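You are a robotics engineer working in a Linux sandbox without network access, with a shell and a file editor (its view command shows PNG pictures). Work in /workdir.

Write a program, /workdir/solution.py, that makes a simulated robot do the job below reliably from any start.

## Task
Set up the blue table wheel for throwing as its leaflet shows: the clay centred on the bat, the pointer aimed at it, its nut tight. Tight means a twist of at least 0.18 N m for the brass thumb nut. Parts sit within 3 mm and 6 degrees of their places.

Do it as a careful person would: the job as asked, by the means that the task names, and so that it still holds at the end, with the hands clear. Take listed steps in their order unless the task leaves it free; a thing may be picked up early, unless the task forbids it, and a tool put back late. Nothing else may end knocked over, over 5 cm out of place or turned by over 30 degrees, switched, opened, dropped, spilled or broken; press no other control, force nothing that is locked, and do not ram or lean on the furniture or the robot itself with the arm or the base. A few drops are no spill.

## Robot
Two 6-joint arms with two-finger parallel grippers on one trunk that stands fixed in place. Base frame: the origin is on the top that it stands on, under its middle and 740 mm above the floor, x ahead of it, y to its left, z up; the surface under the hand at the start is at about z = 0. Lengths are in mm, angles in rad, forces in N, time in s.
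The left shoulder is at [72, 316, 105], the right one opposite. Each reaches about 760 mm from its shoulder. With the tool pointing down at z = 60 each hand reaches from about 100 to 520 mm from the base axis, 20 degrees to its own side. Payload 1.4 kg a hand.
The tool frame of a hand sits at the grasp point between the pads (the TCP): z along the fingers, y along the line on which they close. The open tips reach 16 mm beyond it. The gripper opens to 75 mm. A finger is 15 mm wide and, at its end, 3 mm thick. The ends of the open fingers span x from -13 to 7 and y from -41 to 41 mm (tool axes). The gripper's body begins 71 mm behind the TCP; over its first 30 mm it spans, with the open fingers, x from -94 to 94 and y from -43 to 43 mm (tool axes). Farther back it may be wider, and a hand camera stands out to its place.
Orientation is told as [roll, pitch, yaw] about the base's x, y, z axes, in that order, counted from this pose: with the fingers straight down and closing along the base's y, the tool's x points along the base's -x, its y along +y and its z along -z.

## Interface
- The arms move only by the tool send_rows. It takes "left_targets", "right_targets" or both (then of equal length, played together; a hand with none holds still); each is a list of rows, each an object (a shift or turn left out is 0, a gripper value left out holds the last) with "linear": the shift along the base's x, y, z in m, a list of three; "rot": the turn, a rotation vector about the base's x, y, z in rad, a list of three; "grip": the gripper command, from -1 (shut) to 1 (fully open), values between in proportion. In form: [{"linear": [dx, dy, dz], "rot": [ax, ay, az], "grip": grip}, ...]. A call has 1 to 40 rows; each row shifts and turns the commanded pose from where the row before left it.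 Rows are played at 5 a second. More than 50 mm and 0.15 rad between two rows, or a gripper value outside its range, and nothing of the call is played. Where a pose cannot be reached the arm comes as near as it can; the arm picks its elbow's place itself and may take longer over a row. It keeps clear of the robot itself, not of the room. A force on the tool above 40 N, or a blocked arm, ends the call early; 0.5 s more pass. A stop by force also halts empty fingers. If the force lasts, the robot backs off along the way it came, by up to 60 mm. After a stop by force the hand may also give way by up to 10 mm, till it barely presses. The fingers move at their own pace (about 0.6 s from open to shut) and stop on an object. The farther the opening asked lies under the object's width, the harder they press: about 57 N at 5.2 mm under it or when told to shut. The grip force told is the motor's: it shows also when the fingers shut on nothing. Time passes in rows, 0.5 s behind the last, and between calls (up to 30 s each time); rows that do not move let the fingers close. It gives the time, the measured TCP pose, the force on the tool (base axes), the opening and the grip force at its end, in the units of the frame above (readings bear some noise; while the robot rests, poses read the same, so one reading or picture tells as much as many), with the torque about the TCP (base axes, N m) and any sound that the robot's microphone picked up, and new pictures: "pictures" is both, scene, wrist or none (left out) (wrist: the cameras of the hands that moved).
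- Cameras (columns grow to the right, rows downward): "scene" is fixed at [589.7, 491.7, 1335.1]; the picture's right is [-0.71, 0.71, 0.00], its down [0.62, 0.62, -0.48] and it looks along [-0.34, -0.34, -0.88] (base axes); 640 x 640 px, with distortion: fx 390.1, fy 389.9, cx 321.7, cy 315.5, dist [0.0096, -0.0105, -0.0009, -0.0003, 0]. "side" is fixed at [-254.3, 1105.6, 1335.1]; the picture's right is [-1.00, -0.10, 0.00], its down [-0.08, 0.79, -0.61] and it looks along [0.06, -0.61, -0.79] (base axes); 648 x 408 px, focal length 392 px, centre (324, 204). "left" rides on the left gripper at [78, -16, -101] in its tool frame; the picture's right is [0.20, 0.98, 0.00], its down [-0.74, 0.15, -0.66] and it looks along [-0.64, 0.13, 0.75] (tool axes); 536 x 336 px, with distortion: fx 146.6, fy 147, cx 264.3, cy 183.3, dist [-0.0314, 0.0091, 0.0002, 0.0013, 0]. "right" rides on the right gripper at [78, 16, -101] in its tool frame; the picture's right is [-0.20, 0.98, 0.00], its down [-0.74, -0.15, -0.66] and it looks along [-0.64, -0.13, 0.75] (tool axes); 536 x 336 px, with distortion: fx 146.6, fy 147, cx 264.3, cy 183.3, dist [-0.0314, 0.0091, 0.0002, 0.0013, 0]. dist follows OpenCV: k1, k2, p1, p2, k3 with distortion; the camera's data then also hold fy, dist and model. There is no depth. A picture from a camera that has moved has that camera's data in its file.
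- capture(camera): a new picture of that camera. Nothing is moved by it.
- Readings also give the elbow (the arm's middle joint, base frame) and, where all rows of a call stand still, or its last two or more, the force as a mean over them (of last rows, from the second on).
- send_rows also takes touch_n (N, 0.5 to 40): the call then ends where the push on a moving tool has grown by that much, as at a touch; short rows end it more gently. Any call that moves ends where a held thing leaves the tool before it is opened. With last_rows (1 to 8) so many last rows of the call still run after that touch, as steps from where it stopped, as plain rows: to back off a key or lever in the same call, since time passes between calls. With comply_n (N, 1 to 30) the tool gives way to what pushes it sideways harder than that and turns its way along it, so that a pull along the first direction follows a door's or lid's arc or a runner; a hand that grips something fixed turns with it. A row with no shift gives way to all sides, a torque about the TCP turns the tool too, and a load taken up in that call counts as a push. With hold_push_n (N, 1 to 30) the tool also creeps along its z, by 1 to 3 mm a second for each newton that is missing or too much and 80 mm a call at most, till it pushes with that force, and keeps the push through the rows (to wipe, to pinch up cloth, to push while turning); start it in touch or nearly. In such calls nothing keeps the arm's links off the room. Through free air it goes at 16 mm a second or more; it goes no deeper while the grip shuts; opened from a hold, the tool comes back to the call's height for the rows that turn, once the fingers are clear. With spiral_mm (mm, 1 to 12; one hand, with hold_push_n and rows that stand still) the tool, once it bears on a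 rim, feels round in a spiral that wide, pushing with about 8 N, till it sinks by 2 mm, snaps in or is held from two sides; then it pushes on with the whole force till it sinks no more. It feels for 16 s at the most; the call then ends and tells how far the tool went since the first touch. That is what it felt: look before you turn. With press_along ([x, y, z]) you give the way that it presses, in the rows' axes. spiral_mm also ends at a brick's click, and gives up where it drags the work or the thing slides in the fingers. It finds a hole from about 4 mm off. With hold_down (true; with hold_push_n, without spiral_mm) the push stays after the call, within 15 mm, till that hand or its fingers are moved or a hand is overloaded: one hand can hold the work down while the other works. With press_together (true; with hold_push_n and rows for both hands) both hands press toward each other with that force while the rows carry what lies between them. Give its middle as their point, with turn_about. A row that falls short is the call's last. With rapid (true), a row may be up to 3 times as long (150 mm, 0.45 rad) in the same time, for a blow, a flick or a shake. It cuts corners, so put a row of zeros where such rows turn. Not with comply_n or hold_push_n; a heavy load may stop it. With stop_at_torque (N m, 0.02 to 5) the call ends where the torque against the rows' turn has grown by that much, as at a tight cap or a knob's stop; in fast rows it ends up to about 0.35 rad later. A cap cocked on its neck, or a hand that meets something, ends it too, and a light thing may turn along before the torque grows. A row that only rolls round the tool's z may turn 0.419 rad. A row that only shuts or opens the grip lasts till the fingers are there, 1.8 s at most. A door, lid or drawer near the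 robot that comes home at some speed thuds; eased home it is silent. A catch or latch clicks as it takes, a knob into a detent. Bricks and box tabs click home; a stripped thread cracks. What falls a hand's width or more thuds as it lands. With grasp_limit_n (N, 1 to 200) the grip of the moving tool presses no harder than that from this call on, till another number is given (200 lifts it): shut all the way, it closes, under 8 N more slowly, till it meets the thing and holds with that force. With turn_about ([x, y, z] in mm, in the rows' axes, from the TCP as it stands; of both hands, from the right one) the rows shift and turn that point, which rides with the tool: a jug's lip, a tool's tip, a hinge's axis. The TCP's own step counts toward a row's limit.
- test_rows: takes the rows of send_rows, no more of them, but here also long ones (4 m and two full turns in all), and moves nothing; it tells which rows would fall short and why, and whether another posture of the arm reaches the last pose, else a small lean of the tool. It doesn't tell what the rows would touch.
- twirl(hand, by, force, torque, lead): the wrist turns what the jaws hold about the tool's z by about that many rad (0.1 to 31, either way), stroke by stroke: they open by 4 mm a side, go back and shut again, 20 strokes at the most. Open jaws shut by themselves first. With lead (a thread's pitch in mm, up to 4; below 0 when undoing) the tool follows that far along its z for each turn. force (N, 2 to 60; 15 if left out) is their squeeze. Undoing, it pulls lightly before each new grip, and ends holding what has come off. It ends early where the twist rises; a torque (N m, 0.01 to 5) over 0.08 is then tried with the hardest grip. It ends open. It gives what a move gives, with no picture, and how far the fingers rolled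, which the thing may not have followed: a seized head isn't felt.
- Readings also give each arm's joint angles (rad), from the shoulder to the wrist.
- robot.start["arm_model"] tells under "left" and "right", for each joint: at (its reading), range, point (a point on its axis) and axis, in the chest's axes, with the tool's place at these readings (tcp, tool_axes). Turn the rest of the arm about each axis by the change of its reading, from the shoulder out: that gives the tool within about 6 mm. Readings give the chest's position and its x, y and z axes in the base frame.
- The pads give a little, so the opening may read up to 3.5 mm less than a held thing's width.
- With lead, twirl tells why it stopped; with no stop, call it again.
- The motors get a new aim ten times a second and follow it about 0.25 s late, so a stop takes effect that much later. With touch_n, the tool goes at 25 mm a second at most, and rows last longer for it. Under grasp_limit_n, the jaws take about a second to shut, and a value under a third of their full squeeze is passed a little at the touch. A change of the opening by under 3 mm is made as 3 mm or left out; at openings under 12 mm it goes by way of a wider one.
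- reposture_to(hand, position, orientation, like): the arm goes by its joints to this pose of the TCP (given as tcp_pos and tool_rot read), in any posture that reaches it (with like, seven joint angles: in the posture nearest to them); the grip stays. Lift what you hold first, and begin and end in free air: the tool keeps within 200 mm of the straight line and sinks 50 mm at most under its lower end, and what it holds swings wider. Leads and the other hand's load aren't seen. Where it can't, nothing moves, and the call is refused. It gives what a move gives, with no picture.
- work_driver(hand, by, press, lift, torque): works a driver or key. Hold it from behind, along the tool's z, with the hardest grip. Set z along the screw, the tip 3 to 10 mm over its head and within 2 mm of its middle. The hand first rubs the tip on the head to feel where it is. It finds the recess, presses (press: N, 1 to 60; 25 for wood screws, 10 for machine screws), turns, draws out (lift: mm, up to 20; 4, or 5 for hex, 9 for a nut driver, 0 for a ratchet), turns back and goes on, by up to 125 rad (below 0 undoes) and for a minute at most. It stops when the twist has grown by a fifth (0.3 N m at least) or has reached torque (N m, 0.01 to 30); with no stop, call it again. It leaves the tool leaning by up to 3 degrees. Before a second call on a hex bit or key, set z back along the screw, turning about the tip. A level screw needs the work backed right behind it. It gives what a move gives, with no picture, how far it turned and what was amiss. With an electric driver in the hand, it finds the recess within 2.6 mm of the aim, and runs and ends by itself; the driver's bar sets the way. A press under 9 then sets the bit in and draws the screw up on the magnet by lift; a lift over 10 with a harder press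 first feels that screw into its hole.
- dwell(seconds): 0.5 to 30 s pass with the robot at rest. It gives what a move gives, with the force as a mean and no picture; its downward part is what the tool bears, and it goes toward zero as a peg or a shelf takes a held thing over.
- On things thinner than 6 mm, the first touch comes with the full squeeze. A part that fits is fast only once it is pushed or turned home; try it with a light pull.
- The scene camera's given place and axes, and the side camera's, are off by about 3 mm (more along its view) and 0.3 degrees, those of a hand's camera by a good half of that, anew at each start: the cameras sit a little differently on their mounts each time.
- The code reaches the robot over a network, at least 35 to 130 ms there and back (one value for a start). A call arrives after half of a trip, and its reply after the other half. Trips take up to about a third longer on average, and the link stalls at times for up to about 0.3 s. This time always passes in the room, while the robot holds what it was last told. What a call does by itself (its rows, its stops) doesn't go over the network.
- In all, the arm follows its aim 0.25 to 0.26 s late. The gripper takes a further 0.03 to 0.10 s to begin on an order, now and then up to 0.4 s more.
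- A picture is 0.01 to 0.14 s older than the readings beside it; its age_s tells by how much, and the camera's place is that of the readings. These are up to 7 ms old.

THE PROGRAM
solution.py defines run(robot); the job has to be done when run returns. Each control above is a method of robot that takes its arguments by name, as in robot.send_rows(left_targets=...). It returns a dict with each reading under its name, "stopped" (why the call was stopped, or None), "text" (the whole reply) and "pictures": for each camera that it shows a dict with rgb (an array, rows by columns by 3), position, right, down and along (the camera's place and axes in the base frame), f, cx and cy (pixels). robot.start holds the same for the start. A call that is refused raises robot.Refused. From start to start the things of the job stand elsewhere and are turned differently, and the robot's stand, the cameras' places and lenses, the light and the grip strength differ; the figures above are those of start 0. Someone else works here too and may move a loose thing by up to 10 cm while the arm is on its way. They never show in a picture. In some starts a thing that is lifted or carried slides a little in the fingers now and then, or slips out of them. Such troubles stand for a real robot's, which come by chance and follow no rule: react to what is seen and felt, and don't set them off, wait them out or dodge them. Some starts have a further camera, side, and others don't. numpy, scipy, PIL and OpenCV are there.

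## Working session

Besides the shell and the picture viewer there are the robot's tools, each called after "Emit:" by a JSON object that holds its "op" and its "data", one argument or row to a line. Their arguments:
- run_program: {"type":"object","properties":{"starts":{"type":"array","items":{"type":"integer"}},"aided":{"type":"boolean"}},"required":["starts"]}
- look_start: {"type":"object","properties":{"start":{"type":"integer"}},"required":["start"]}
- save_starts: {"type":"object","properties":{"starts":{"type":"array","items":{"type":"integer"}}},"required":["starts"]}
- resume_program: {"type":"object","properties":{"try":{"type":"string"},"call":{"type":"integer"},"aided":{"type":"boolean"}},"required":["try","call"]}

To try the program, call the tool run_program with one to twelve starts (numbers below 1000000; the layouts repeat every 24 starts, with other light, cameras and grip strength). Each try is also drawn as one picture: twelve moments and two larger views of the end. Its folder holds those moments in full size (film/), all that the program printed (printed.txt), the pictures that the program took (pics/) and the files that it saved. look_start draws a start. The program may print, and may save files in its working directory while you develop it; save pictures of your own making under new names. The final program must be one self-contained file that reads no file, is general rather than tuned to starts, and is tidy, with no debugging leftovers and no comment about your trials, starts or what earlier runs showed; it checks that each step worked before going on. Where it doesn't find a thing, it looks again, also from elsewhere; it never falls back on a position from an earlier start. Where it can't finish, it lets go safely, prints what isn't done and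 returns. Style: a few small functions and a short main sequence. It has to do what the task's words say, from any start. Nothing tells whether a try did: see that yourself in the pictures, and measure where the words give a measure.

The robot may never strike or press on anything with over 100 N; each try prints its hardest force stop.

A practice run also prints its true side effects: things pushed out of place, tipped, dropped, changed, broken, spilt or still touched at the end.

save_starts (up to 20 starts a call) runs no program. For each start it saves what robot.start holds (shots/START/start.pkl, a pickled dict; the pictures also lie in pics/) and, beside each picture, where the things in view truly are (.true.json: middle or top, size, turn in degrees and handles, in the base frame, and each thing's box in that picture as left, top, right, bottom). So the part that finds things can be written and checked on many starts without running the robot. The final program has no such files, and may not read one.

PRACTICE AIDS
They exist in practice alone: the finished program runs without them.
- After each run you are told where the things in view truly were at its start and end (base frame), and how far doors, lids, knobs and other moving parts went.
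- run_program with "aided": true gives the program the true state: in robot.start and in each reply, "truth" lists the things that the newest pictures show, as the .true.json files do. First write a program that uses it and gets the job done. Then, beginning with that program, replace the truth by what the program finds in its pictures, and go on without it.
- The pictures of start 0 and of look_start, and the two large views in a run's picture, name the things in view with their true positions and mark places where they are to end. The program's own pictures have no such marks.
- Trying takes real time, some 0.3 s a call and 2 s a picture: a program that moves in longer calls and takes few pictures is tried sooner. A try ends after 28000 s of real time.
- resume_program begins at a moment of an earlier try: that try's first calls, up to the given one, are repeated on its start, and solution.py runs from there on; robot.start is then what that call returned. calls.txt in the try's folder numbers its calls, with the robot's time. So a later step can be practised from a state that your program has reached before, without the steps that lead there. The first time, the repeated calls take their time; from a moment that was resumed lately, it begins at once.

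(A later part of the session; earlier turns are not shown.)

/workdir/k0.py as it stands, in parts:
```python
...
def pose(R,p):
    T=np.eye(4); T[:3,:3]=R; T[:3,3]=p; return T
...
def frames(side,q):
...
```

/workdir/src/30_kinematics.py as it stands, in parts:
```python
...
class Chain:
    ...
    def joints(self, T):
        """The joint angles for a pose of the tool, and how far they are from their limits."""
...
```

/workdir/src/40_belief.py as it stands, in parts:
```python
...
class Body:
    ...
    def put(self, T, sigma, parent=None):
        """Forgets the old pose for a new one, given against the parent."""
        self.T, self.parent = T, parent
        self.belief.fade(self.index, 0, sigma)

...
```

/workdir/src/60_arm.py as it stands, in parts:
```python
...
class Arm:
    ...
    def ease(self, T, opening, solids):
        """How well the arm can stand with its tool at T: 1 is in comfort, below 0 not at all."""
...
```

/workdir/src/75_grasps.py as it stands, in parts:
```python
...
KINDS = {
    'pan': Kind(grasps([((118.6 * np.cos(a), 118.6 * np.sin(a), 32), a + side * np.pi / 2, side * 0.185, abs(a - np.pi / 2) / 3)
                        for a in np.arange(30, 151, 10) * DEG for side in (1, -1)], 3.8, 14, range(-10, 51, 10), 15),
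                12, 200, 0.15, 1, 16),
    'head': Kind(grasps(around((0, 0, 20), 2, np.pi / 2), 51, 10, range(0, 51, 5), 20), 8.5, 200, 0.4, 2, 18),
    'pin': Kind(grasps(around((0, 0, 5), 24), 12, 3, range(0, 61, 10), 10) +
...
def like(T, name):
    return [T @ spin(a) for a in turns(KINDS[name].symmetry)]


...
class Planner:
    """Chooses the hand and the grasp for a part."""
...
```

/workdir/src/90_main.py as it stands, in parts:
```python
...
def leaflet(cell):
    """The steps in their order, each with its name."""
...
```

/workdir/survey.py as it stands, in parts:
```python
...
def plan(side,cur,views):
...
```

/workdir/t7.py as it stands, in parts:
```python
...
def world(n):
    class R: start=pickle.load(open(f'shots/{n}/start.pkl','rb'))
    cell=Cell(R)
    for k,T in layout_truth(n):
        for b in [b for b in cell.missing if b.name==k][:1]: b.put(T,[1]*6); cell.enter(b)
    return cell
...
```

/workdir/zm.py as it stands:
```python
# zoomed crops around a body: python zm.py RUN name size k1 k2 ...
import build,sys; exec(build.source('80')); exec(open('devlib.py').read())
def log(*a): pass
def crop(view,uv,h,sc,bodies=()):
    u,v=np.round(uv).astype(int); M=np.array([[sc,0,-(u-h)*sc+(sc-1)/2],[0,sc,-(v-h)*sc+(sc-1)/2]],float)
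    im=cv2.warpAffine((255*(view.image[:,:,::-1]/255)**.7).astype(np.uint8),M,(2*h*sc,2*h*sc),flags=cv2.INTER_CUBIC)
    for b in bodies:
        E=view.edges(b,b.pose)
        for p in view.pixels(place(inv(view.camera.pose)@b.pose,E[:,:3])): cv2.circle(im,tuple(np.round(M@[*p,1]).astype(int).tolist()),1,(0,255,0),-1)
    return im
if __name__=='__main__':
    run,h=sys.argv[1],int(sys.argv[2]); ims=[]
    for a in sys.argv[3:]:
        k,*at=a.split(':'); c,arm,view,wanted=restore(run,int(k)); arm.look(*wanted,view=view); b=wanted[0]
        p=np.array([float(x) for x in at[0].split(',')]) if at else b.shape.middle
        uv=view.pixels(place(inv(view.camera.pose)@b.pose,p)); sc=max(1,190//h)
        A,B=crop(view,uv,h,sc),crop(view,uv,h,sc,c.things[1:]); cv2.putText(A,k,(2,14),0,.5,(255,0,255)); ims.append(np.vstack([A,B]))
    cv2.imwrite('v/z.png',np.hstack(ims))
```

```bash
cd /workdir && cat src/80_handling.py
```

```text
# ------------------------------------------------------------------- handling

HOME = 2.3  # a part that is this near the bottom of its seat is in
# Where the hands look from: the side, the arm's heading in degrees and how far it leans out.
OVERVIEWS = [[('left', 30, 0), ('left', 0, 0.5), ('left', -5, 0), ('left', -50, 0), ('right', 45, 0), ('right', 10, 0.1)],
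             [('right', -10, 0), ('right', 25, 0.5), ('right', -25, 0), ('left', -28, 0), ('left', 30, 0.5), ('left', 50, 0)]]


def grasped(hold, part):
    """The pads have centred the part and lined it up with themselves."""
    arm = hold.arm
    part.attach(arm)
    part.T = part.T @ hold.grasp.askew @ inv(hold.grasp.tool)
    part.loosen([0.3, 2, 0.3, 0.1, 0.01, 0.05], arm.pose)
    part.settle(arm.pose @ inv(hold.grasp.tool), [9, 0.3, 9, 0.015, 1, 0.015], arm.pose, arm)
    arm.hold, arm.payload = hold, (place(part.local, part.shape.middle), KINDS[part.name].mass)


def may_slide(hold, part, sink=1.5, turn=0.005):
    """A held part may sink in the fingers and droop round the line between them."""
    pads = place(part.pose, hold.grasp.point)
    lever = norm((place(part.pose, part.shape.middle) - pads)[:2])
    part.loosen([0.1, 0.1, sink, 0.002, 0.002, 0.002], pose(pads))
    part.loosen([0, 0, 0, 0, turn + lever / 1500, 0], pose(pads - hold.arm.pose[:3, 3]) @ hold.arm.pose)


def park(arm):
    T = arm.lookout(-25 * arm.chain.sign)[6]
    if norm(offset(arm.pose, T)[:3]) > 30:
        arm.travel(T)


def overview(cell, places):
    """Pictures of the whole top from above."""
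    views = []
    for side, azimuth, out in places:
        arm = cell.arms[side == 'right']
        if arm.other.q[0] > 0.3 or arm.other.q[1] > 0.3:
            park(arm.other)
        arm.travel(arm.lookout(azimuth, out)[6], 75)
        views.append(arm.view())
        arm.look(view=views[-1])
    return views


def survey(cell):
    """Looks over the whole top, and once more from other places if a part is still missing."""
    for places in OVERVIEWS:
        cell.seek(overview(cell, places))
        if not cell.missing:
            return
    raise Failed('not found: ' + ', '.join(part.name for part in cell.missing))


def visit(cell, arms, points, distances, worth, obstacles=()):
    """Takes a hand to where its camera sees these points well; gives the arm, or None if there is no such place."""
    solids, ways = cell.solids() + list(obstacles), []
    for arm, distance, heading, tilt in itertools.product(arms, distances, turns(24), (5, 25, 40, 55, 70, 85)):
        T = tool(points.mean(0), heading, tilt * DEG) @ pose((-40, 0, -distance))
        ease, eye = arm.ease(T, 75, solids), (T @ arm.camera.local)[:3, 3]
        if ease > 0.2:
            seen = unhidden(eye, points, [thing for thing in cell.things if not thing.held]).mean()
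            ways.append((min(ease, 0.7) + 2 * seen - distance / 300 + worth(eye), arm, T))
    for _, arm, T in sorted(ways, key=lambda way: -way[0])[:12:3]:
        with contextlib.suppress(Failed):
            if not arm.other.held:
                park(arm.other)
            arm.travel(T, 75)
            log('   watch', arm.side, round(_, 2), show(T))
            return arm


def ring(point, radius):
    return point + rod(radius, 0, 0, sides=8)


def loose_round(cell, point):
    return [thing for thing in cell.things if thing.name in LOOKS and thing.name != 'wheel' and not thing.parent
            and norm(place(thing.pose, thing.shape.middle) - point) < 100 + thing.shape.radius]


def look_round(cell, point, radius, distance, views, count):
    """Adds pictures of a place, each taken from another side."""
    points = ring(point, radius)
    points[:, 2] = cell.ground(points).clip(0, 130) + 8
    for _ in range(count):
        sights = [unit(view.camera.pose[:3, 3] - points.mean(0)) for view in views]
        arm = visit(cell, cell.arms, points, [distance], lambda eye: min(
            [3 * norm(unit(eye - points.mean(0)) - sight) for sight in sights] + [2]) + unit(eye - points.mean(0))[2])
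        if arm:
            views.append(arm.view())
            arm.look(*loose_round(cell, point), view=views[-1])
            views[-1].blank_known()


def weigh(part, views, T, sigma):
    """Puts the part at T and corrects it by the pictures; gives how much of its edges is found, and how much is in sight."""
    part.put(T, 1e-3 * np.ones(6))
    part.loosen(sigma, pose(place(T, part.shape.middle)))
    for view in views[::-1]:
        view.observe(part, True)
    matches = [view.match(part, False) for view in views]
    return sum(match.support for match in matches), sum(match.support / (match.fit + 0.01) + 1 for match in matches)


def best_pose(cell, part, views, point, reach):
    """Puts the part at the pose about a point that the pictures bear out best; gives the share of its edges that fits."""
    belief, best = cell.belief, (0, 0, None)
    mean, cov = belief.mean, belief.cov
    for T, lie in cell.hunt(part, lies_of(part.name), views, point, reach)[:5]:
        for at, sigma, bonus in ((cell.levelled(part, T, lie), [3, 3, 0.4, 0.004, 0.004, 0.1], 0.06), (T, [3, 3, 3, 0.06, 0.06, 0.1], 0)):
            belief.mean, belief.cov = mean.copy(), cov.copy()
            found, shown = weigh(part, views, at, sigma)
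            log('      try', show(part.pose), round(found), round(found / shown, 2), cell.bears(part, part.pose, 5))
            if cell.bears(part, part.pose, 5):
                best = max(best, (found + (bonus - SEEN) * shown, found / shown, (at, sigma)), key=lambda b: b[0])
    belief.mean, belief.cov = mean, cov
    if best[2]:
        weigh(part, views, *best[2])
    return best[1]


def likely_places(cell, part):
    """Where the thing was last, then where its colour shows, then farther off; each with how widely to search."""
    last = place(part.pose, part.shape.middle) * [1, 1, 0]
    yield from [(last, 50), (last, 110)]
    for places in OVERVIEWS * (part.name in LOOKS):
        yield from [(place(T, part.shape.middle) * [1, 1, 0], 25) for T, _ in guesses(overview(cell, places), part.name)]
    yield from [(last + 180 * way, 90) for way in (Y, -Y, -X, X)]


def find_again(cell, part):
    """Looks for a thing that is not where it was, and makes sure of it from near."""
    away = [thing for thing in cell.things if part in (thing, thing.parent)]
    cell.things[:] = [thing for thing in cell.things if thing not in away]
    for thing in loose_round(cell, part.pose[:3, 3]):
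        thing.loosen([3, 3, 0, 0, 0, 0.04], thing.pose)
    for point, reach in likely_places(cell, part):
        views, before = [], (cell.belief.mean.copy(), cell.belief.cov.copy())
        look_round(cell, point, reach, 100 + 1.5 * reach, views, 3)
        if views and best_pose(cell, part, views, point, reach) > SEEN:
            point = place(part.pose, part.shape.middle) * [1, 1, 0]
            look_round(cell, point, part.shape.radius / 2, 50 + part.shape.radius, views, 2)
            if best_pose(cell, part, views, point, 8) > FOUND:
                cell.things += away
                return
        cell.belief.mean, cell.belief.cov = before
    raise Failed(f'the {part.name} is lost')


def release(hold, part):
    hold.arm.payload = NO_LOAD
    hold.arm.grip(hold.opening)
    hold.arm.move(backed_off(hold.arm.pose, part.name), pace=10)


def close_in(hold, part, share):
    """Takes the open fingers down to the part, but for a share of the way."""
    arm = hold.arm
    for _ in range(2):
        T = part.pose @ hold.grasp.askew
        goal = between(T, backed_off(T, part.name), share)
        arm.reach(goal, 1.5 if share else 0.7, pace=6, touch_n=10)
        if norm(offset(arm.pose, goal)[:3]) < 4:
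            return
    arm.balked.append(T)
    release(hold, part)
    raise Lost(part, 'cannot be reached so')


def take(hold, part):
    """Picks the part up and draws it clear of where it lay."""
    arm, kind = hold.arm, KINDS[part.name]
    rack = [part.parent] if part.parent in arm.cell.named('rack') else []
    park(arm.other)
    arm.travel(backed_off(part.pose @ hold.grasp.askew, part.name), hold.opening)
    part.loosen(TURNED * (not rack), pose(part.pose[:3, 3]))
    for share in (1, 0.55, 0):
        if max(fit for body, fit in arm.look(*rack, part).items() if body in (*rack, part)) < THERE and share:
            raise Lost((*rack, part)[0], 'is not where it was')
        close_in(hold, part, share)
    arm.look(part)
    arm.grip(0, grasp_limit_n=kind.force)
    if abs(arm.opening - hold.grasp.width) > 6 or arm.opening < 2:
        release(hold, part)
        raise Lost(part, 'was missed by the fingers')
    grasped(hold, part)
    arm.move(lifted(arm.pose, kind.sink + 6), pace=6)
    arm.move(lifted(arm.pose, 15))
    may_slide(hold, part)
    arm.look(part)


class Placing:
    """A held part on its way to a seat on a base; without a base the seat is on the top."""

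    def __init__(self, hold, part, base, seat):
        self.hold, self.arm, self.part, self.base, self.seat = hold, hold.arm, part, base, seat
        self.rim, self.watcher = KINDS[part.name].sink if base else 0, None

    def over(self, height):
        return lifted(self.base.pose @ self.seat if self.base else self.seat, height)

    @property
    def miss(self):
        return offset(self.over(0), self.part.pose)

    def tool(self, height):
        return self.over(height) @ inv(self.part.local)

    def look(self):
        both = self.part, *[self.base] * bool(self.base)
        fit = self.arm.look(*both)[self.part]
        if self.watcher:
            self.watcher.look(*both[::-1])
        return fit

    def bumped(self, turn):
        """Looks after a touch, which may rock a loose base and turn a round part in the fingers."""
        if self.base and self.base.parent:
            self.base.loosen([0.2, 0.2, 0, 0.02, 0.02, 0.01], self.base.pose)
        if self.part.held and KINDS[self.part.name].symmetry > 4:
            may_slide(self.hold, self.part, 0.2, turn)
        return self.look()

    def arrive(self):
        self.arm.travel(self.tool(self.rim + 16))
        may_slide(self.hold, self.part)
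        if self.base and self.part.name in ('ball', 'post', 'pointer', 'nut'):
            self.watch()

    def watch(self):
        """One camera tells distance poorly, so the free hand comes to look from the side."""
        point, chain, cell = self.over(self.rim + 3)[:3, 3], self.arm.chain, self.arm.cell
        taken = [self.arm.bulk(chain.frames(chain.joints(self.tool(height))[0])) for height in (0, self.rim + 16)]
        sight = unit((point - self.arm.camera.pose[:3, 3]) * [1, 1, 0])
        self.watcher = visit(cell, [self.arm.other], ring(point, 8), (100, 140, 190),
                             lambda eye: -abs(unit((point - eye) * [1, 1, 0]) @ sight), taken)
        if self.watcher:
            self.watcher.look(*cell.named('wheel'))

    def hover(self):
        for height in (10, 4):
            self.look()
            self.arm.reach(self.tool(self.rim + height), 0.2 + height / 8, pace=5)
        self.bumped(0)

    def touch_down(self, depth=4, force=5):
        self.arm.move(self.tool(-depth), pace=2, touch_n=force)
        self.bumped(0.02)
        log('   left', self.miss[:3])

    def feel(self):
        self.arm.send([self.arm.reading] * 3, hold_push_n=8, spiral_mm=3, press_along=[0, 0, -1])
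        self.bumped(0.06)
        log('   left after spiral', self.miss[:3])

    def is_under(self, height, within=5):
        return self.miss[2] < height and norm(self.miss[:2]) < within

    def lower(self):
        """Goes down from touch to touch and feels round where the part bears on a ledge; tells whether it got home."""
        ledge = self.rim
        for force in (5, 7, 9, 11):
            self.touch_down(force=force)
            if not self.is_under(max(ledge - 1.5, HOME)) and self.is_under(np.inf, 2):
                self.feel()
            if self.is_under(HOME) or not self.is_under(ledge - 1.5):
                break
            ledge = self.miss[2]
            self.arm.move(self.tool(ledge + 1))
        return self.is_under(HOME)

    def insert(self):
        for attempt in range(6):
            if attempt and not self.watcher:
                self.watch()
            self.hover()
            if self.lower():
                return
            self.arm.move(lifted(self.arm.pose, self.rim + 12 - self.miss[2]), pace=4)
            if attempt % 2:
                self.part.loosen(*self.part.slack)
                self.part.loosen(TURNED, self.part.pose)
            self.bumped(0.01)
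        raise Failed(f'the {self.part.name} does not go into its place')

    def stand(self):
        self.hover()
        self.touch_down(0.5, 3)

    def let_go(self):
        part = self.part
        log('   SEAT', self.miss * [1, 1, 1, 57, 57, 57])
        part.attach(self.base)
        release(self.hold, part)
        part.put(self.seat, [0.7, 0.7, 0.3, 0.02, 0.02, 0.03] if self.rim else [1.5, 1.5, 0.5, 0.02, 0.02, 0.03], self.base)
        fit = self.bumped(0)
        log('   FREE', self.miss * [1, 1, 1, 57, 57, 57])
        if fit < SEEN:
            raise Lost(part, 'is not where it was put')


def carry(planner, hold, base, seats):
    """Brings the held part to over that one of the seats at which the arm is most at ease."""
    ways = [Placing(hold, planner.part, base, T) for seat in seats for T in like(seat, planner.part.name)]
    placing = max(ways, key=lambda way: planner.ease(hold, way.over(drop_at(way.seat)) @ hold.grasp.tool, way.rim))
    placing.arrive()
    return placing


def set_down(planner, hold, spots):
    placing = carry(planner, hold, None, spots)
    placing.stand()
    placing.let_go()


def fetch(cell, part, base, seat):
    """Brings a part to just over its seat, if need be by way of a free spot."""
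    for _ in range(5):
        planner = Planner(cell, part)
        merit, hold, spot = planner.plan(part.pose, like(base.pose @ seat, part.name))
        if hold is None:
            break
        log('PLAN', part.name, hold.arm.side, round(merit, 2), spot is not None, show(hold.grasp.tool))
        take(hold, part)
        if spot is None:
            return carry(planner, hold, base, [seat])
        set_down(planner, hold, [spot])
    raise Failed(f'neither hand can take the {part.name} to its place')


def put_away(arm):
    """Puts down what the hand holds, at a free spot if it can."""
    for part in arm.held:
        planner = Planner(arm.cell, part)
        with contextlib.suppress(Failed):
            set_down(planner, arm.hold, list(planner.spots(*planner.kind.waits)) or [part.pose])
    for part in arm.held:
        part.attach(None)
        arm.move(lifted(arm.pose, -part.pose[2, 3]), pace=4, touch_n=5)
        part.put(arm.pose @ inv(arm.hold.grasp.tool), SURPRISE)
        release(arm.hold, part)


def install(cell, part, base, seat):
    """Puts a part on its seat and sees that it sits there."""
    for _ in range(8):
        try:
            placing = fetch(cell, part, base, seat)
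            if placing.rim:
                placing.insert()
            else:
                placing.stand()
            placing.let_go()
            if placing.is_under(HOME + 0.7, 5 if placing.rim else 1.6):
                return
            log('NOTE off its seat')
        except Lost as lost:
            log('NOTE', lost)
            if part.held:
                hold = part.parent.hold
                part.attach(None)
                release(hold, part)
            find_again(cell, lost.thing)
        except Failed as trouble:
            log('NOTE', trouble)
            for arm in cell.arms:
                put_away(arm)
            find_again(cell, part.parent if part.parent in cell.named('rack') else part)
    raise Failed(f'the {part.name} does not stay in its place')
```

```bash
cd /workdir && cat src/85_nut.py src/90_main.py; cat devhook.py xdrop.py; cat build.py ed.py lg4.sh
```

```text
# -------------------------------------------------------------------- the nut

NUT_OPENING = 40
NUT_SEAT = 125.5  # over the post's foot; its thread takes 6 mm higher
TIGHT = 0.33      # N m as read, which leaves 0.18 N m beyond the joints' friction


def on_nut(nut, heading, tilt):
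    return pinch(nut.pose[:3, 3] + 8.5 * Z, heading, tilt, 4.5)


def stroke_room(cell, nut):
    """The arm and tilt with which the nut can be turned farthest in one grip, and the headings to go through."""
    solids, runs = cell.solids([nut]), []
    for arm, tilt in itertools.product(cell.arms, np.arange(35, 56, 5) * DEG):
        def easy(heading):
            return min(arm.ease(lifted(on_nut(nut, heading, tilt), h), NUT_OPENING, solids) for h in (2, -6)) > 0.6
        runs += [(arm, tilt, list(run)[:21]) for good, run in itertools.groupby(np.arange(120, -121, -5) * DEG, easy) if good]
    return max(runs, key=lambda run: len(run[2]) - 12 * run[1])


def swing(arm, centre, angle, sink=0.0, **options):
    """Turns the hand about the upright through a point."""
    start, shares = arm.pose, np.linspace(0, 1, int(abs(angle) / 0.1) + 2)[1:]
    poses = [pose(centre - sink * min(4 * s, 1) * Z, angle * s * Z) @ pose(-centre) @ start for s in shares]
    return arm.send([arm.aim(T) for T in poses], **options)


def wring(arm, centre, angle):
    """Turns on in small steps; tells whether the twist came up to a tight one."""
    start = arm.pose
    while offset(start, arm.pose)[5] > angle + 4 * DEG:
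        swing(arm, centre, -5 * DEG)
        arm.send([arm.reading] * 2)
        log('   twist', arm.twist)
        if arm.twist > TIGHT:
            return True
    return False


def tighten(cell, nut, post):
    """Screws the nut down stroke by stroke, then wrings it tight."""
    arm, tilt, headings = stroke_room(cell, nut)
    angle, snug = headings[-1] - headings[0], False
    park(arm.other)
    arm.travel(lifted(on_nut(nut, headings[0], tilt), 25), NUT_OPENING)
    arm.look(nut, post)
    arm.reach(lifted(on_nut(nut, headings[0], tilt), 15))
    for _ in range(int(12 * 2 * np.pi / -angle)):
        nut.loosen([0.1, 0.1, 0.4, 0.003, 0.003, 0], nut.pose)
        post.loosen([0.1, 0.1, 0.1, 0.005, 0.005, 0.02], post.pose)
        arm.look(nut, post)
        log('   NUT', nut.local[2, 3].round(1), snug)
        arm.reach(on_nut(nut, headings[0], tilt), 1.0)
        arm.grip(0, grasp_limit_n=200)
        if arm.opening < 18:
            raise Failed('the fingers missed the nut')
        start, centre = arm.pose, nut.pose[:3, 3]
        tight = snug and wring(arm, centre, angle)
        if not snug:
            snug = bool(swing(arm, centre, angle, 1.5, stop_at_torque=0.2)['stopped'])
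        elif not tight:
            snug = False
        arm.grip(NUT_OPENING)
        if tight:
            arm.move(lifted(arm.pose, 25))
            if nut.local[2, 3] > NUT_SEAT + 2:
                raise Failed('the nut jams above the pointer')
            return
        swing(arm, centre, -offset(start, arm.pose)[5])
    raise Failed('the nut does not come tight')


def aim_pointer(cell, pointer, post, seat):
    """The nut takes the post round within its play; a pinch on the pointer turns it back."""
    wheel, planner = post.parent, Planner(cell, pointer)
    holds = [hold._replace(opening=42) for hold in planner.holds(UPRIGHT) if hold.grasp.point[0] > 50 and hold.merit > 0.2]
    for hold in planner.sift(holds, [wheel.pose @ seat], 0)[:1]:
        arm = hold.arm
        park(arm.other)
        arm.travel(lifted(wheel.pose @ seat @ hold.grasp.tool, 25), hold.opening)
        for _ in range(5):
            post.put(post.T, [0.3, 0.3, 0.1, 0.005, 0.005, 0.06], wheel)
            pointer.put(pointer.T, [0.3, 0.3, 0.1, 0.003, 0.003, 0.06], post)
            fit = arm.look(wheel, pointer, post)[pointer]
            miss = offset(wheel.pose @ seat, pointer.pose)
            log('   AIM', miss * [1, 1, 1, 57, 57, 57])
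            if fit > THERE and abs(miss[5]) < 1.6 * DEG:
                return
            arm.reach(wheel.pose @ seat @ hold.grasp.tool, pace=6, touch_n=10)
            arm.grip(0, grasp_limit_n=15)
            arm.grip(hold.opening)
            arm.move(lifted(arm.pose, 25))
    raise Failed('the pointer does not aim at the clay')


# --------------------------------------------------------------------- the job

def leaflet(cell):
    """The steps in their order, each with its name."""
    (wheel,), (head,), (bat,), (ball,), (post,), (pointer,), (nut,) = map(
        cell.named, ('wheel', 'head', 'bat', 'ball', 'post', 'pointer', 'nut'))
    pans, pins = sorted(cell.named('pan'), key=lambda pan: pan.pose[1, 3]), cell.named('pin')
    aimed = lifted(SOCKET, DECK + 110.3) @ spin(np.pi / 2)
    return {
        'first pan half': lambda: install(cell, pans[0], wheel, lifted(spin(np.pi / 2), DECK)),
        'second pan half': lambda: install(cell, pans[1], wheel, lifted(spin(-np.pi / 2), DECK)),
        'head': lambda: install(cell, head, wheel, pose(94.3 * Z)),
        'first pin': lambda: install(cell, pins[0], head, pose((0, 58.1, 20))),
        'second pin': lambda: install(cell, pins[1], head, pose((0, -58.1, 20))),
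        'bat': lambda: install(cell, bat, head, pose(20 * Z)),
        'clay': lambda: install(cell, ball, bat, pose(9 * Z)),
        'post': lambda: install(cell, post, wheel, lifted(SOCKET, DECK)),
        'pointer': lambda: install(cell, pointer, post, inv(post.T) @ aimed),
        'nut': lambda: install(cell, nut, post, pose((NUT_SEAT + 6) * Z)),
        'tightening the nut': lambda: tighten(cell, nut, post),
        'aiming the pointer': lambda: aim_pointer(cell, pointer, post, aimed),
    }


def wake(cell):
    """Lifts the hands off the things that they start over."""
    for arm in cell.arms:
        out = (arm.pose[:3, 3] - arm.chain.links[0]) * [1, 1, 0]
        arm.move(pose(28 * Z - 50 * unit(out) * (norm(out) > 300)) @ arm.pose)


def stand_back(cell):
    """Puts down what is still held and takes both hands clear."""
    for arm in sorted(cell.arms, key=lambda arm: (bool(arm.held), -arm.pose[2, 3])):
        with contextlib.suppress(Failed, cell.robot.Refused):
            put_away(arm)
            park(arm)


def run(robot):
    cell, steps = Cell(robot), {'all of it': None}
    try:
        wake(cell)
        survey(cell)
        steps = leaflet(cell)
        for name in list(steps):
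            log('STEP', name)
            steps[name]()
            del steps[name]
    except (Failed, robot.Refused) as trouble:
        log('FAILED', trouble)
        print(f'Stopped: {trouble}. Not done: {", ".join(steps)}.')
    stand_back(cell)
exec(open('/workdir/devlib.py').read())
LOGF=open('log.txt','w',buffering=1); REC=[]; os.makedirs('ov',exist_ok=True)
def log(*a): print(*a,file=LOGF)
START=int(os.getcwd().split('start')[-1].split('_')[0]) if 'start' in os.getcwd() else -1
_call=Arm.call
def call(self,control,**o):
    before=self.reading; r=_call(self,control,**o); k=len(REC)
    pics={s:{**p,'rgb':cv2.imencode('.png',p['rgb'])[1]} for s,p in (r.get('pictures') or {}).items() if s in('left','right')}
    REC.append((control,o,{**r,'pictures':pics})); h=self.side
    if 'pictures' not in o:
        rows=o.get(h+'_targets',[]); want=sum((np.array(x['linear'])*1000 for x in rows),np.zeros(3))
        extra=[x for x in r['text'].split('\n') if x and not x.startswith(('left_','right_','time:','chest')) and 'allow a turn' not in x]
        log(f"{k} t{r['time']} {h[0]} n{len(rows)}",{a:b for a,b in o.items() if 'targets' not in a} or '','at',self.pose[:3,3].round(1),'want',want.round(1),'lag',(self.reading[:3,3]-before[:3,3]-want).round(1),'F',self.force,'M',r[h+'_wrist_torque'],'w',self.opening,r[h+'_finger_force'],r['stopped'] or '',extra or '')
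    return r
Arm.call=call
_look=Arm.look; _match=View.match; SNAP={}; MAH={}
def match(self,body,thorough):
    m=_match(self,body,thorough); A=body.motion_against(self.camera); C=A@body.belief.cov@A.T
    g=m.pull+m.information@m.move; MAH[body]=np.sqrt(max(0,g@np.linalg.pinv(m.information+m.information@C@m.information,1e-12)@g)); return m
View.match=match
def look(self,*wanted,view=None):
    view=view or self.view(); k=len(REC)-1; SNAP[k]=snapshot(self,wanted); before=self.pose; was={b:b.local for b in self.cell.things}; fit=_look(self,*wanted,view=view)
    def mv(b):
        d=offset(was[b],b.local); return f'({d[:3].round(1)}{norm(d[3:])/DEG:.1f})' if norm(d[:3])>.8 or norm(d[3:])>.02 else ''
    log(f'   look{k} {self.side[0]}',(offset(before,self.pose)*[1,1,1,57.3,57.3,57.3]).round(1),' '.join(f"{b.name[:4].upper() if b in wanted else b.name[:4]}{'*' if b.parent is self else ''}:{f:.2f}{f'!{MAH[b]:.0f}' if MAH[b]>4.5 and f>SEEN else ''}{mv(b)}" for b,f in fit.items() if f>0 or b in wanted))
    truth_log(self,wanted)
    cv2.imwrite(f'ov/{k:03d}.jpg',overlay(view,[b for b in fit if fit[b]>0],2,fit),[1,88]); return fit
Arm.look=look
def truth_log(arm,wanted):
    tr=REC[-1][2].get('truth'); W=arm.cell.named('wheel')
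    if not tr or not W or not wanted: return
    e=[f'{b.name} {truth_error(b,W[0],tr,START)}' for b in wanted if b.name!='wheel']
    log('      ERR',*e)
def dump(): pickle.dump((REC,SNAP),open('rec.pkl','wb'))
_init=Cell.__init__
def init(self,robot):
    _init(self,robot); REC.append(('start',{},{**robot.start,'pictures':{s:{**p,'rgb':cv2.imencode('.png',p['rgb'])[1]} for s,p in robot.start['pictures'].items() if s in('left','right')}}))
Cell.__init__=init
go=run
def run(robot):
    try: go(robot)
    except Failed as e: log('FAILED',e); print('FAILED',e)
    finally: dump()
def resumed(robot,run,k):
    cell,arm,view,wanted=restore(run,k); cell.robot=robot; cell.missing=[]; del REC[1:]
    for a in cell.arms: a.read(robot.start)
    _look(arm,*wanted,view=view); return cell,arm
_find=find_again; _best=best_pose
def best_pose(cell,part,views,point,reach):
    t=time.time(); f=_best(cell,part,views,point,reach); log('   HUNT',part.name,len(views),point.round(),reach,'->',round(f,2),show(part.pose),f'{time.time()-t:.0f}s'); truth_log(cell.arms[0],[part])
    for v in views[-3:]: cv2.imwrite(f'ov/h{len(REC):03d}_{views.index(v)}.jpg',overlay(v,[part],2),[1,88])
    return f
def find_again(cell,part):
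    _find(cell,part); log('   FOUND',part.name,show(part.pose)); truth_log(cell.arms[0],[part])
def rehold(arm):
    part=arm.held[0]; g=min(KINDS[part.name].grasps,key=lambda g:apart(g.tool,inv(part.local)))
    arm.hold=Hold(1,arm,g,g.width+2*KINDS[part.name].gap); return arm.hold,part
DROP=dict(left=None,done={}); _send=Arm.send; _grasped=grasped; DICE=np.random.default_rng(START+1000)
def grasped(hold,part):
    _grasped(hold,part); DROP['left']=None
    if DROP['done'].get(part,0)<1: DROP['left']=int(DICE.integers(3,22)); DROP['done'][part]=DROP['done'].get(part,0)+1
def send(self,readings,opening=None,**o):
    if self.held and DROP['left'] is not None and 'pictures' not in o:
        j=DROP['left']
        if j<len(readings):
            rows=rows_along([self.reading,*(list(readings)+[readings[-1]]*3)[:j+3]],None); rows[j]['grip']=grip_for(self.opening+16); DROP['left']=None
            r=self.call('send_rows',**{self.side+'_targets':rows}); log('NOTE DROP',self.held[0].name,self.pose[:3,3].round())
            raise Lost(self.held[0],'slipped out of the fingers')
        DROP['left']-=len(readings)
    return _send(self,readings,opening,**o)
Arm.send=send
def go(robot):
    cell=Cell(robot); wake(cell); survey(cell); steps=leaflet(cell)
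    for name in list(steps)[:10]:
        log('STEP',name)
        try: steps[name]()
        except Failed as e:
            log('FAILED',e); print('FAILED',name,e); stand_back(cell)
            if name in('head','bat','post'): break
    stand_back(cell)
import glob,sys
def source(upto='99'): return ''.join(open(f).read() for f in sorted(glob.glob('/workdir/src/[0-9]*.py')) if f.split('/')[-1][:2]<=upto)
if __name__=='__main__':
    s=source().rstrip()+'\n'
    for f in sys.argv[1:]: s+='\n\n'+open(f).read()
    open('/workdir/solution.py','w').write(s); compile(s,'solution.py','exec'); print(len(s.splitlines()),'lines')
def sub(f,*pairs):
    import glob
    f=glob.glob(f"/workdir/src/{f}*")[0] if f[0].isdigit() else f
    s=open(f).read()
    for a,b in pairs:
        assert s.count(a)==1,(f,a,s.count(a)); s=s.replace(a,b)
    open(f,"w").write(s)
def cut(f,a,b,new):
    import glob
    f=glob.glob(f"/workdir/src/{f}*")[0] if f[0].isdigit() else f
    s=open(f).read(); i=s.index(a); j=s.index(b,i+1) if b else len(s)
    open(f,"w").write(s[:i]+new+s[j:])
#!/bin/bash
sed -E 's/ +/ /g; s/\[ /[/g; s/ \]/]/g' runs/$1*/log.txt | awk -v a="${2:-STEP}" -v b="${3:-ZZZZ}" '$0~a{f=1} $0~b{f=0} f' | awk '/HUNT|FOUND/{p=1; printf "\n%s",$0; next} /ERR/{if(p)printf " |%s",$0; p=0; next} {p=0} /STEP|NOTE|FAIL|PLAN|passed its limit/{printf "\n%s",substr($0,1,100)}' ; echo
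```

```bash
cd /workdir && cp -r src src_v4 && python st1.py 032 | cut -c1-260 | head -90; cat st1.py; cat x10.py; cat t7.py; cat h1.py; cat a2.py
```

```text
pan 77: IN | 77: (0,0,18) ~IN | 84: IN | 84: (-1,1,12) IN | 85: (3,-2,15) (1,0,15) ~(2,-1,21) IN | 85: IN | 86: (0,0,13) IN | 86: (-1,-3,18) (1,0,15) ~(2,-1,16) IN | 87: IN | 87: IN | 91: IN | 91: IN | 92: IN | 92: IN 

head 77: IN | 84: IN | 85: IN | 86: IN | 87: (0,0,14) IN | 91: IN | 92: IN 

pin 77: (0,0,12) ~IN | 77: (3,1,21) (1,0,21) ~(2,0,22) (15,4,16) (5,2,21) (-2,-4,14) (-1,-3,12) N (-1,-1,3) N IN N (1,0,2) (3,1,3) IN | 84: (1,0,3) (1,0,2) ~(1,0,2) IN | 84: IN | 85: IN | 85: IN | 86: (-1,0,12) ~IN | 86: IN | 87: (0,0,12) ~(0,0,13) (0,0,2) (0,

bat 77: IN (1,0,6) (1,-1,6) ~(1,0,6) (3,-2,10) (3,-2,11) (1,-1,10) ~(0,1,7) (0,-1,8) ~(1,1,7) (0,-1,11) ~(-1,-1,8) (-1,-3,10) (0,-3,11) N IN (1,0,12) ~(1,2,4) (0,-1,5) ~IN N (1,-1,11) ~(1,1,10) (2,-1,6) (2,-1,6) (4,-2,7) (3,-1,7) (4,-2,9) (3,-1,9) (2,0,10) N (

clay 77: IN | 84: IN | 85: IN | 86: IN | 87: IN | 91: IN | 92: IN 

post 77: (1,2,30) (1,0,28) (0,0,29) ~IN | 84: (0,2,30) (0,-2,27) (1,0,29) ~IN | 85: (1,1,29) ~IN | 86: (1,3,30) (0,1,30) ~(6,7,30) IN | 87: (1,0,31) ~IN | 91: (2,2,30) (0,0,30) ~IN | 92: (2,2,30) (1,0,30) ~(3,1,17) (2,0,17) (3,3,30) (1,1,30) ~(11,10,31) (2,3,3

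pointer 77: IN IN | 84: (7,-4,27) IN | 85: IN IN | 86: IN IN | 87: IN IN | 91: IN IN 

nut 77: IN | 84: IN IN | 85: (1,1,6) ~(2,4,6) IN | 86: IN IN | 87: IN | 91: IN 

# insertion outcomes per step: python st1.py RUNGLOB...
import sys,glob,re,collections
out=collections.defaultdict(list)
for g in sys.argv[1:]:
  for d in sorted(glob.glob(f'runs/{g}*')):
    step=None; s=''
    for l in list(open(d+'/log.txt'))+['STEP end']:
        if l.startswith('STEP'):
            if step and s: out[step].append(f"{d.split('start')[1]}:{s}")
            step=l.split()[-1] if 'half' not in l else 'pan'; s=''
        m=re.match(r'\s+left (after \w+ )?\[(.*)\]',l)
        if m:
            x,y,z=map(float,m[2].split()); s+=(' ~' if m[1] else ' ')+('IN' if z<2.3 else f'({x:.0f},{y:.0f},{z:.0f})'.replace('-0,','0,'))
        if l.startswith('NOTE'): s+=' N'
for k,v in out.items(): print(k,' | '.join(v),'\n')
def go(robot):
    cell,w=resumed(robot,'032_start92',282); arm=w.other; hold,part=rehold(arm); wheel=cell.named('wheel')[0]
    P=Placing(hold,part,wheel,lifted(SOCKET,DECK)); R=np.random.default_rng(1)
    fw=unit((P.over(0)[:3,3]-arm.frames[3][:3,3])*[1,1,0]); sd=np.cross(Z,fw); B=np.array([fw,sd,Z]); log('fw',fw)
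    for s,l in itertools.product((1.5,3,4.5),(-3,-2,-1,0,1)):
        off=pose(-s*fw+l*sd)
        arm.look(part,wheel); arm.reach(off@P.tool(P.rim+3),0.7,pace=5); m0=P.miss[:3]
        arm.move(off@P.tool(-4),pace=2,touch_n=7)
        log('TRIAL',s,l,'from',(B@m0).round(1),'touch',(B@P.miss[:3]).round(1),(P.miss[3:]*57).round(1),(B@arm.force).round(1))
        arm.move(lifted(arm.pose,P.rim+8-P.miss[2]),pace=4)
import build,sys; exec(build.source('90')); exec(open('devlib.py').read())
def log(*a): pass
def desc(T):
    z=T[:3,2]; y=T[:3,1]; h=np.degrees(np.arctan2(-y[0],y[1])); return f'h{h:.0f}t{np.degrees(np.arctan2(z@[np.cos(h*DEG),np.sin(h*DEG),0],-z[2])):.0f}'
def world(n):
    class R: start=pickle.load(open(f'shots/{n}/start.pkl','rb'))
    cell=Cell(R)
    for k,T in layout_truth(n):
        for b in [b for b in cell.missing if b.name==k][:1]: b.put(T,[1]*6); cell.enter(b)
    return cell
def fake_install(cell,part,base,seat):
    global out
    out+=f' |{part.name[:4]}'
    for leg in range(3):
        m,hold,spot=Planner(cell,part).plan(part.pose,like(base.pose@seat,part.name))
        if not hold: out+=' NONE'; break
        out+=f' {hold.arm.side[0]}{m:.2f}'
        if spot is None: break
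        out+=f' via{spot[:2,3].round()}'.replace('. ',',').replace('.]',']'); part.put(spot,[1]*6)
    part.put(seat,[1]*6,base)
def fake_tighten(cell,nut,post):
    global out
    a,t,H=stroke_room(cell,nut); out+=f' |{a.side[0]} t{t/DEG:.0f} {(H[0]-H[-1])/DEG:.0f}'
def fake_aim(cell,pointer,post,seat):
    global out
    P=Planner(cell,pointer); h=P.sift([h._replace(opening=42) for h in P.holds(UPRIGHT) if h.grasp.point[0]>50],[post.parent.pose@seat],0); out+=f' |aim {h[0].arm.side[0]}{h[0].merit:.2f}' if h else ' NONE'
if __name__=='__main__':
    install,tighten,aim_pointer=fake_install,fake_tighten,fake_aim
    for n in map(int,sys.argv[1:]) if sys.argv[1:] else range(24):
        cell=world(n); out=f'{n} wy{cell.named("wheel")[0].pose[1,3]:.0f}'
        if cell.missing: print(n,'no truth for',[b.name for b in cell.missing]); continue
        for f in leaflet(cell).values(): f()
        print(out,flush=True)
import build,sys,re; exec(build.source('90')); exec(open('devlib.py').read())
V='-v' in sys.argv
def log(*a):
    if V: print(*a)
def hunts(run):
    import glob
    ks=[]; fresh=False
    for l in open(glob.glob(f'runs/{run}*')[0]+'/log.txt'):
        if l.startswith('NOTE'): ks=[]; fresh='slipped' in l or 'where' in l or 'reached' in l
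        if l.startswith(('PLAN','STEP')): ks=[]
        m=re.match(r'\s+look(\d+)',l)
        if m: ks.append(int(m[1]))
        m=re.match(r'\s+HUNT (\w+) (\d+) \[([^\]]*)\] (\d+)',l)
        if m: yield m[1],ks[-int(m[2]):],np.array(m[3].split(),float),int(m[4])
def setup(run,name,ks):
    cell,arm,view,_=restore(run,ks[-1]); REC,SNAP=_RUNS[run]; views=[]; mean,cov=cell.belief.mean.copy(),cell.belief.cov.copy(); truth=[]
    for k in ks:
        r=decode(REC[k][2]); truth+=r.get('truth',[])
        for a in cell.arms: a.read(r)
        a=cell.arms[SNAP[k]['side']=='right']; cell.belief.mean,cell.belief.cov=mean.copy(),cov.copy(); views.append(a.view(r['pictures'][a.side])); views[-1].blank_known()
    return cell,Body(cell.belief,np.eye(4),np.ones(6),None,SHAPES['bare rack' if name=='rack' else name],name),views,truth
if __name__=='__main__':
    run=sys.argv[1]; pick=[int(a) for a in sys.argv[2:] if a.isdigit()]
    for i,(name,ks,point,reach) in enumerate(hunts(run)):
        if pick and i not in pick: continue
        cell,part,views,truth=setup(run,name,ks); t=time.time(); f=best_pose(cell,part,views,point,reach)
        print(i,name,len(ks),point,reach,round(f,2),show(part.pose),truth_error(part,cell.named('wheel')[0],truth,int(run.split('start')[1])),f'{time.time()-t:.0f}s',flush=True)
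        if V: cv2.imwrite('v/l.png',np.hstack([np.vstack([overlay(v,[part],1),np.uint8(v.image[:,:,::-1]*v.unexplained[:,:,None])]) for v in views[-3:]]))
import build,sys; exec(build.source('90')); exec(open('devlib.py').read())
def log(*a): pass
from zm import crop
ims=[]
H=Shape(*[Solid(block(55,5,-28,0,y=y)) for y in(30,-30)],Solid(block(5,25,-28,-18)))
for k in (402,406,443):
    while True:
        try: c,arm,view,w=restore('032_start92',k); break
        except KeyError: k+=1
    arm.look(view=view); r=c.named('rest')[0]; r.shape=H
    uv=view.pixels(place(inv(view.camera.pose)@r.pose,np.array([0,0,-14.]))); ims.append(np.vstack([crop(view,uv,70,4),crop(view,uv,70,4,[r])]))
cv2.imwrite('v/z.png',np.hstack(ims))
```

```bash
cd /workdir && cat > t9.py <<'E'
from t7 import *
import t7,collections
S=collections.defaultdict(list)
def inst(cell,part,base,seat):
    for leg in range(3):
        P=Planner(cell,part); m,hold,spot=P.plan(part.pose,like(base.pose@seat,part.name))
        if spot is None: break
        part.put(spot,[1]*6)
    T=max(like(base.pose@seat,part.name),key=lambda T:P.ease(hold,T@hold.grasp.tool,KINDS[part.name].sink)); G=T@hold.grasp.tool
    F=hold.arm.chain.frames(hold.arm.chain.joints(G)[0]); h=norm((G[:3,3]-F[3][:3,3])[:2]); v=F[3][2,3]-T[2,3]-KINDS[part.name].sink
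    S[part.name].append(round(h/v,2)); part.put(seat,[1]*6,base)
t7.install=inst; t7.tighten=t7.aim_pointer=lambda *a:None
for n in range(0,24,2):
    cell=world(n)
    if cell.missing: continue
    for f in leaflet(cell).values(): f()
for k,v in S.items(): print(k,*sorted(v))
E
time python t9.py
```

```text
pan 0.17 0.17 0.17 0.17 0.17 0.17 0.17 0.18 0.18 0.18 0.21 0.21 0.21 0.22 0.22 0.22 0.22 0.22 0.22 0.22
head 0.07 0.07 0.07 0.09 0.09 0.09 0.09 0.09 0.46 0.46
pin 0.22 0.22 0.22 0.3 0.3 0.3 0.3 0.3 0.3 0.3 0.51 0.55 0.55 0.74 0.74 0.74 0.74 0.74 0.74 0.74
bat 0.02 0.02 0.02 0.31 0.31 0.31 0.31 0.31 0.31 0.31
ball 0.15 0.15 0.15 0.32 0.45 0.5 0.5 0.5 0.5 0.64
post 0.57 0.57 0.57 0.57 0.57 0.57 0.57 0.68 0.68 0.68
pointer 0.44 0.44 0.44 0.46 0.58 0.58 0.58 0.58 0.58 0.58
nut 0.42 0.44 0.53 0.58 0.72 0.72 0.72 0.72 0.72 0.72
real	0m48.778s
user	0m49.171s
sys	0m0.048s
```

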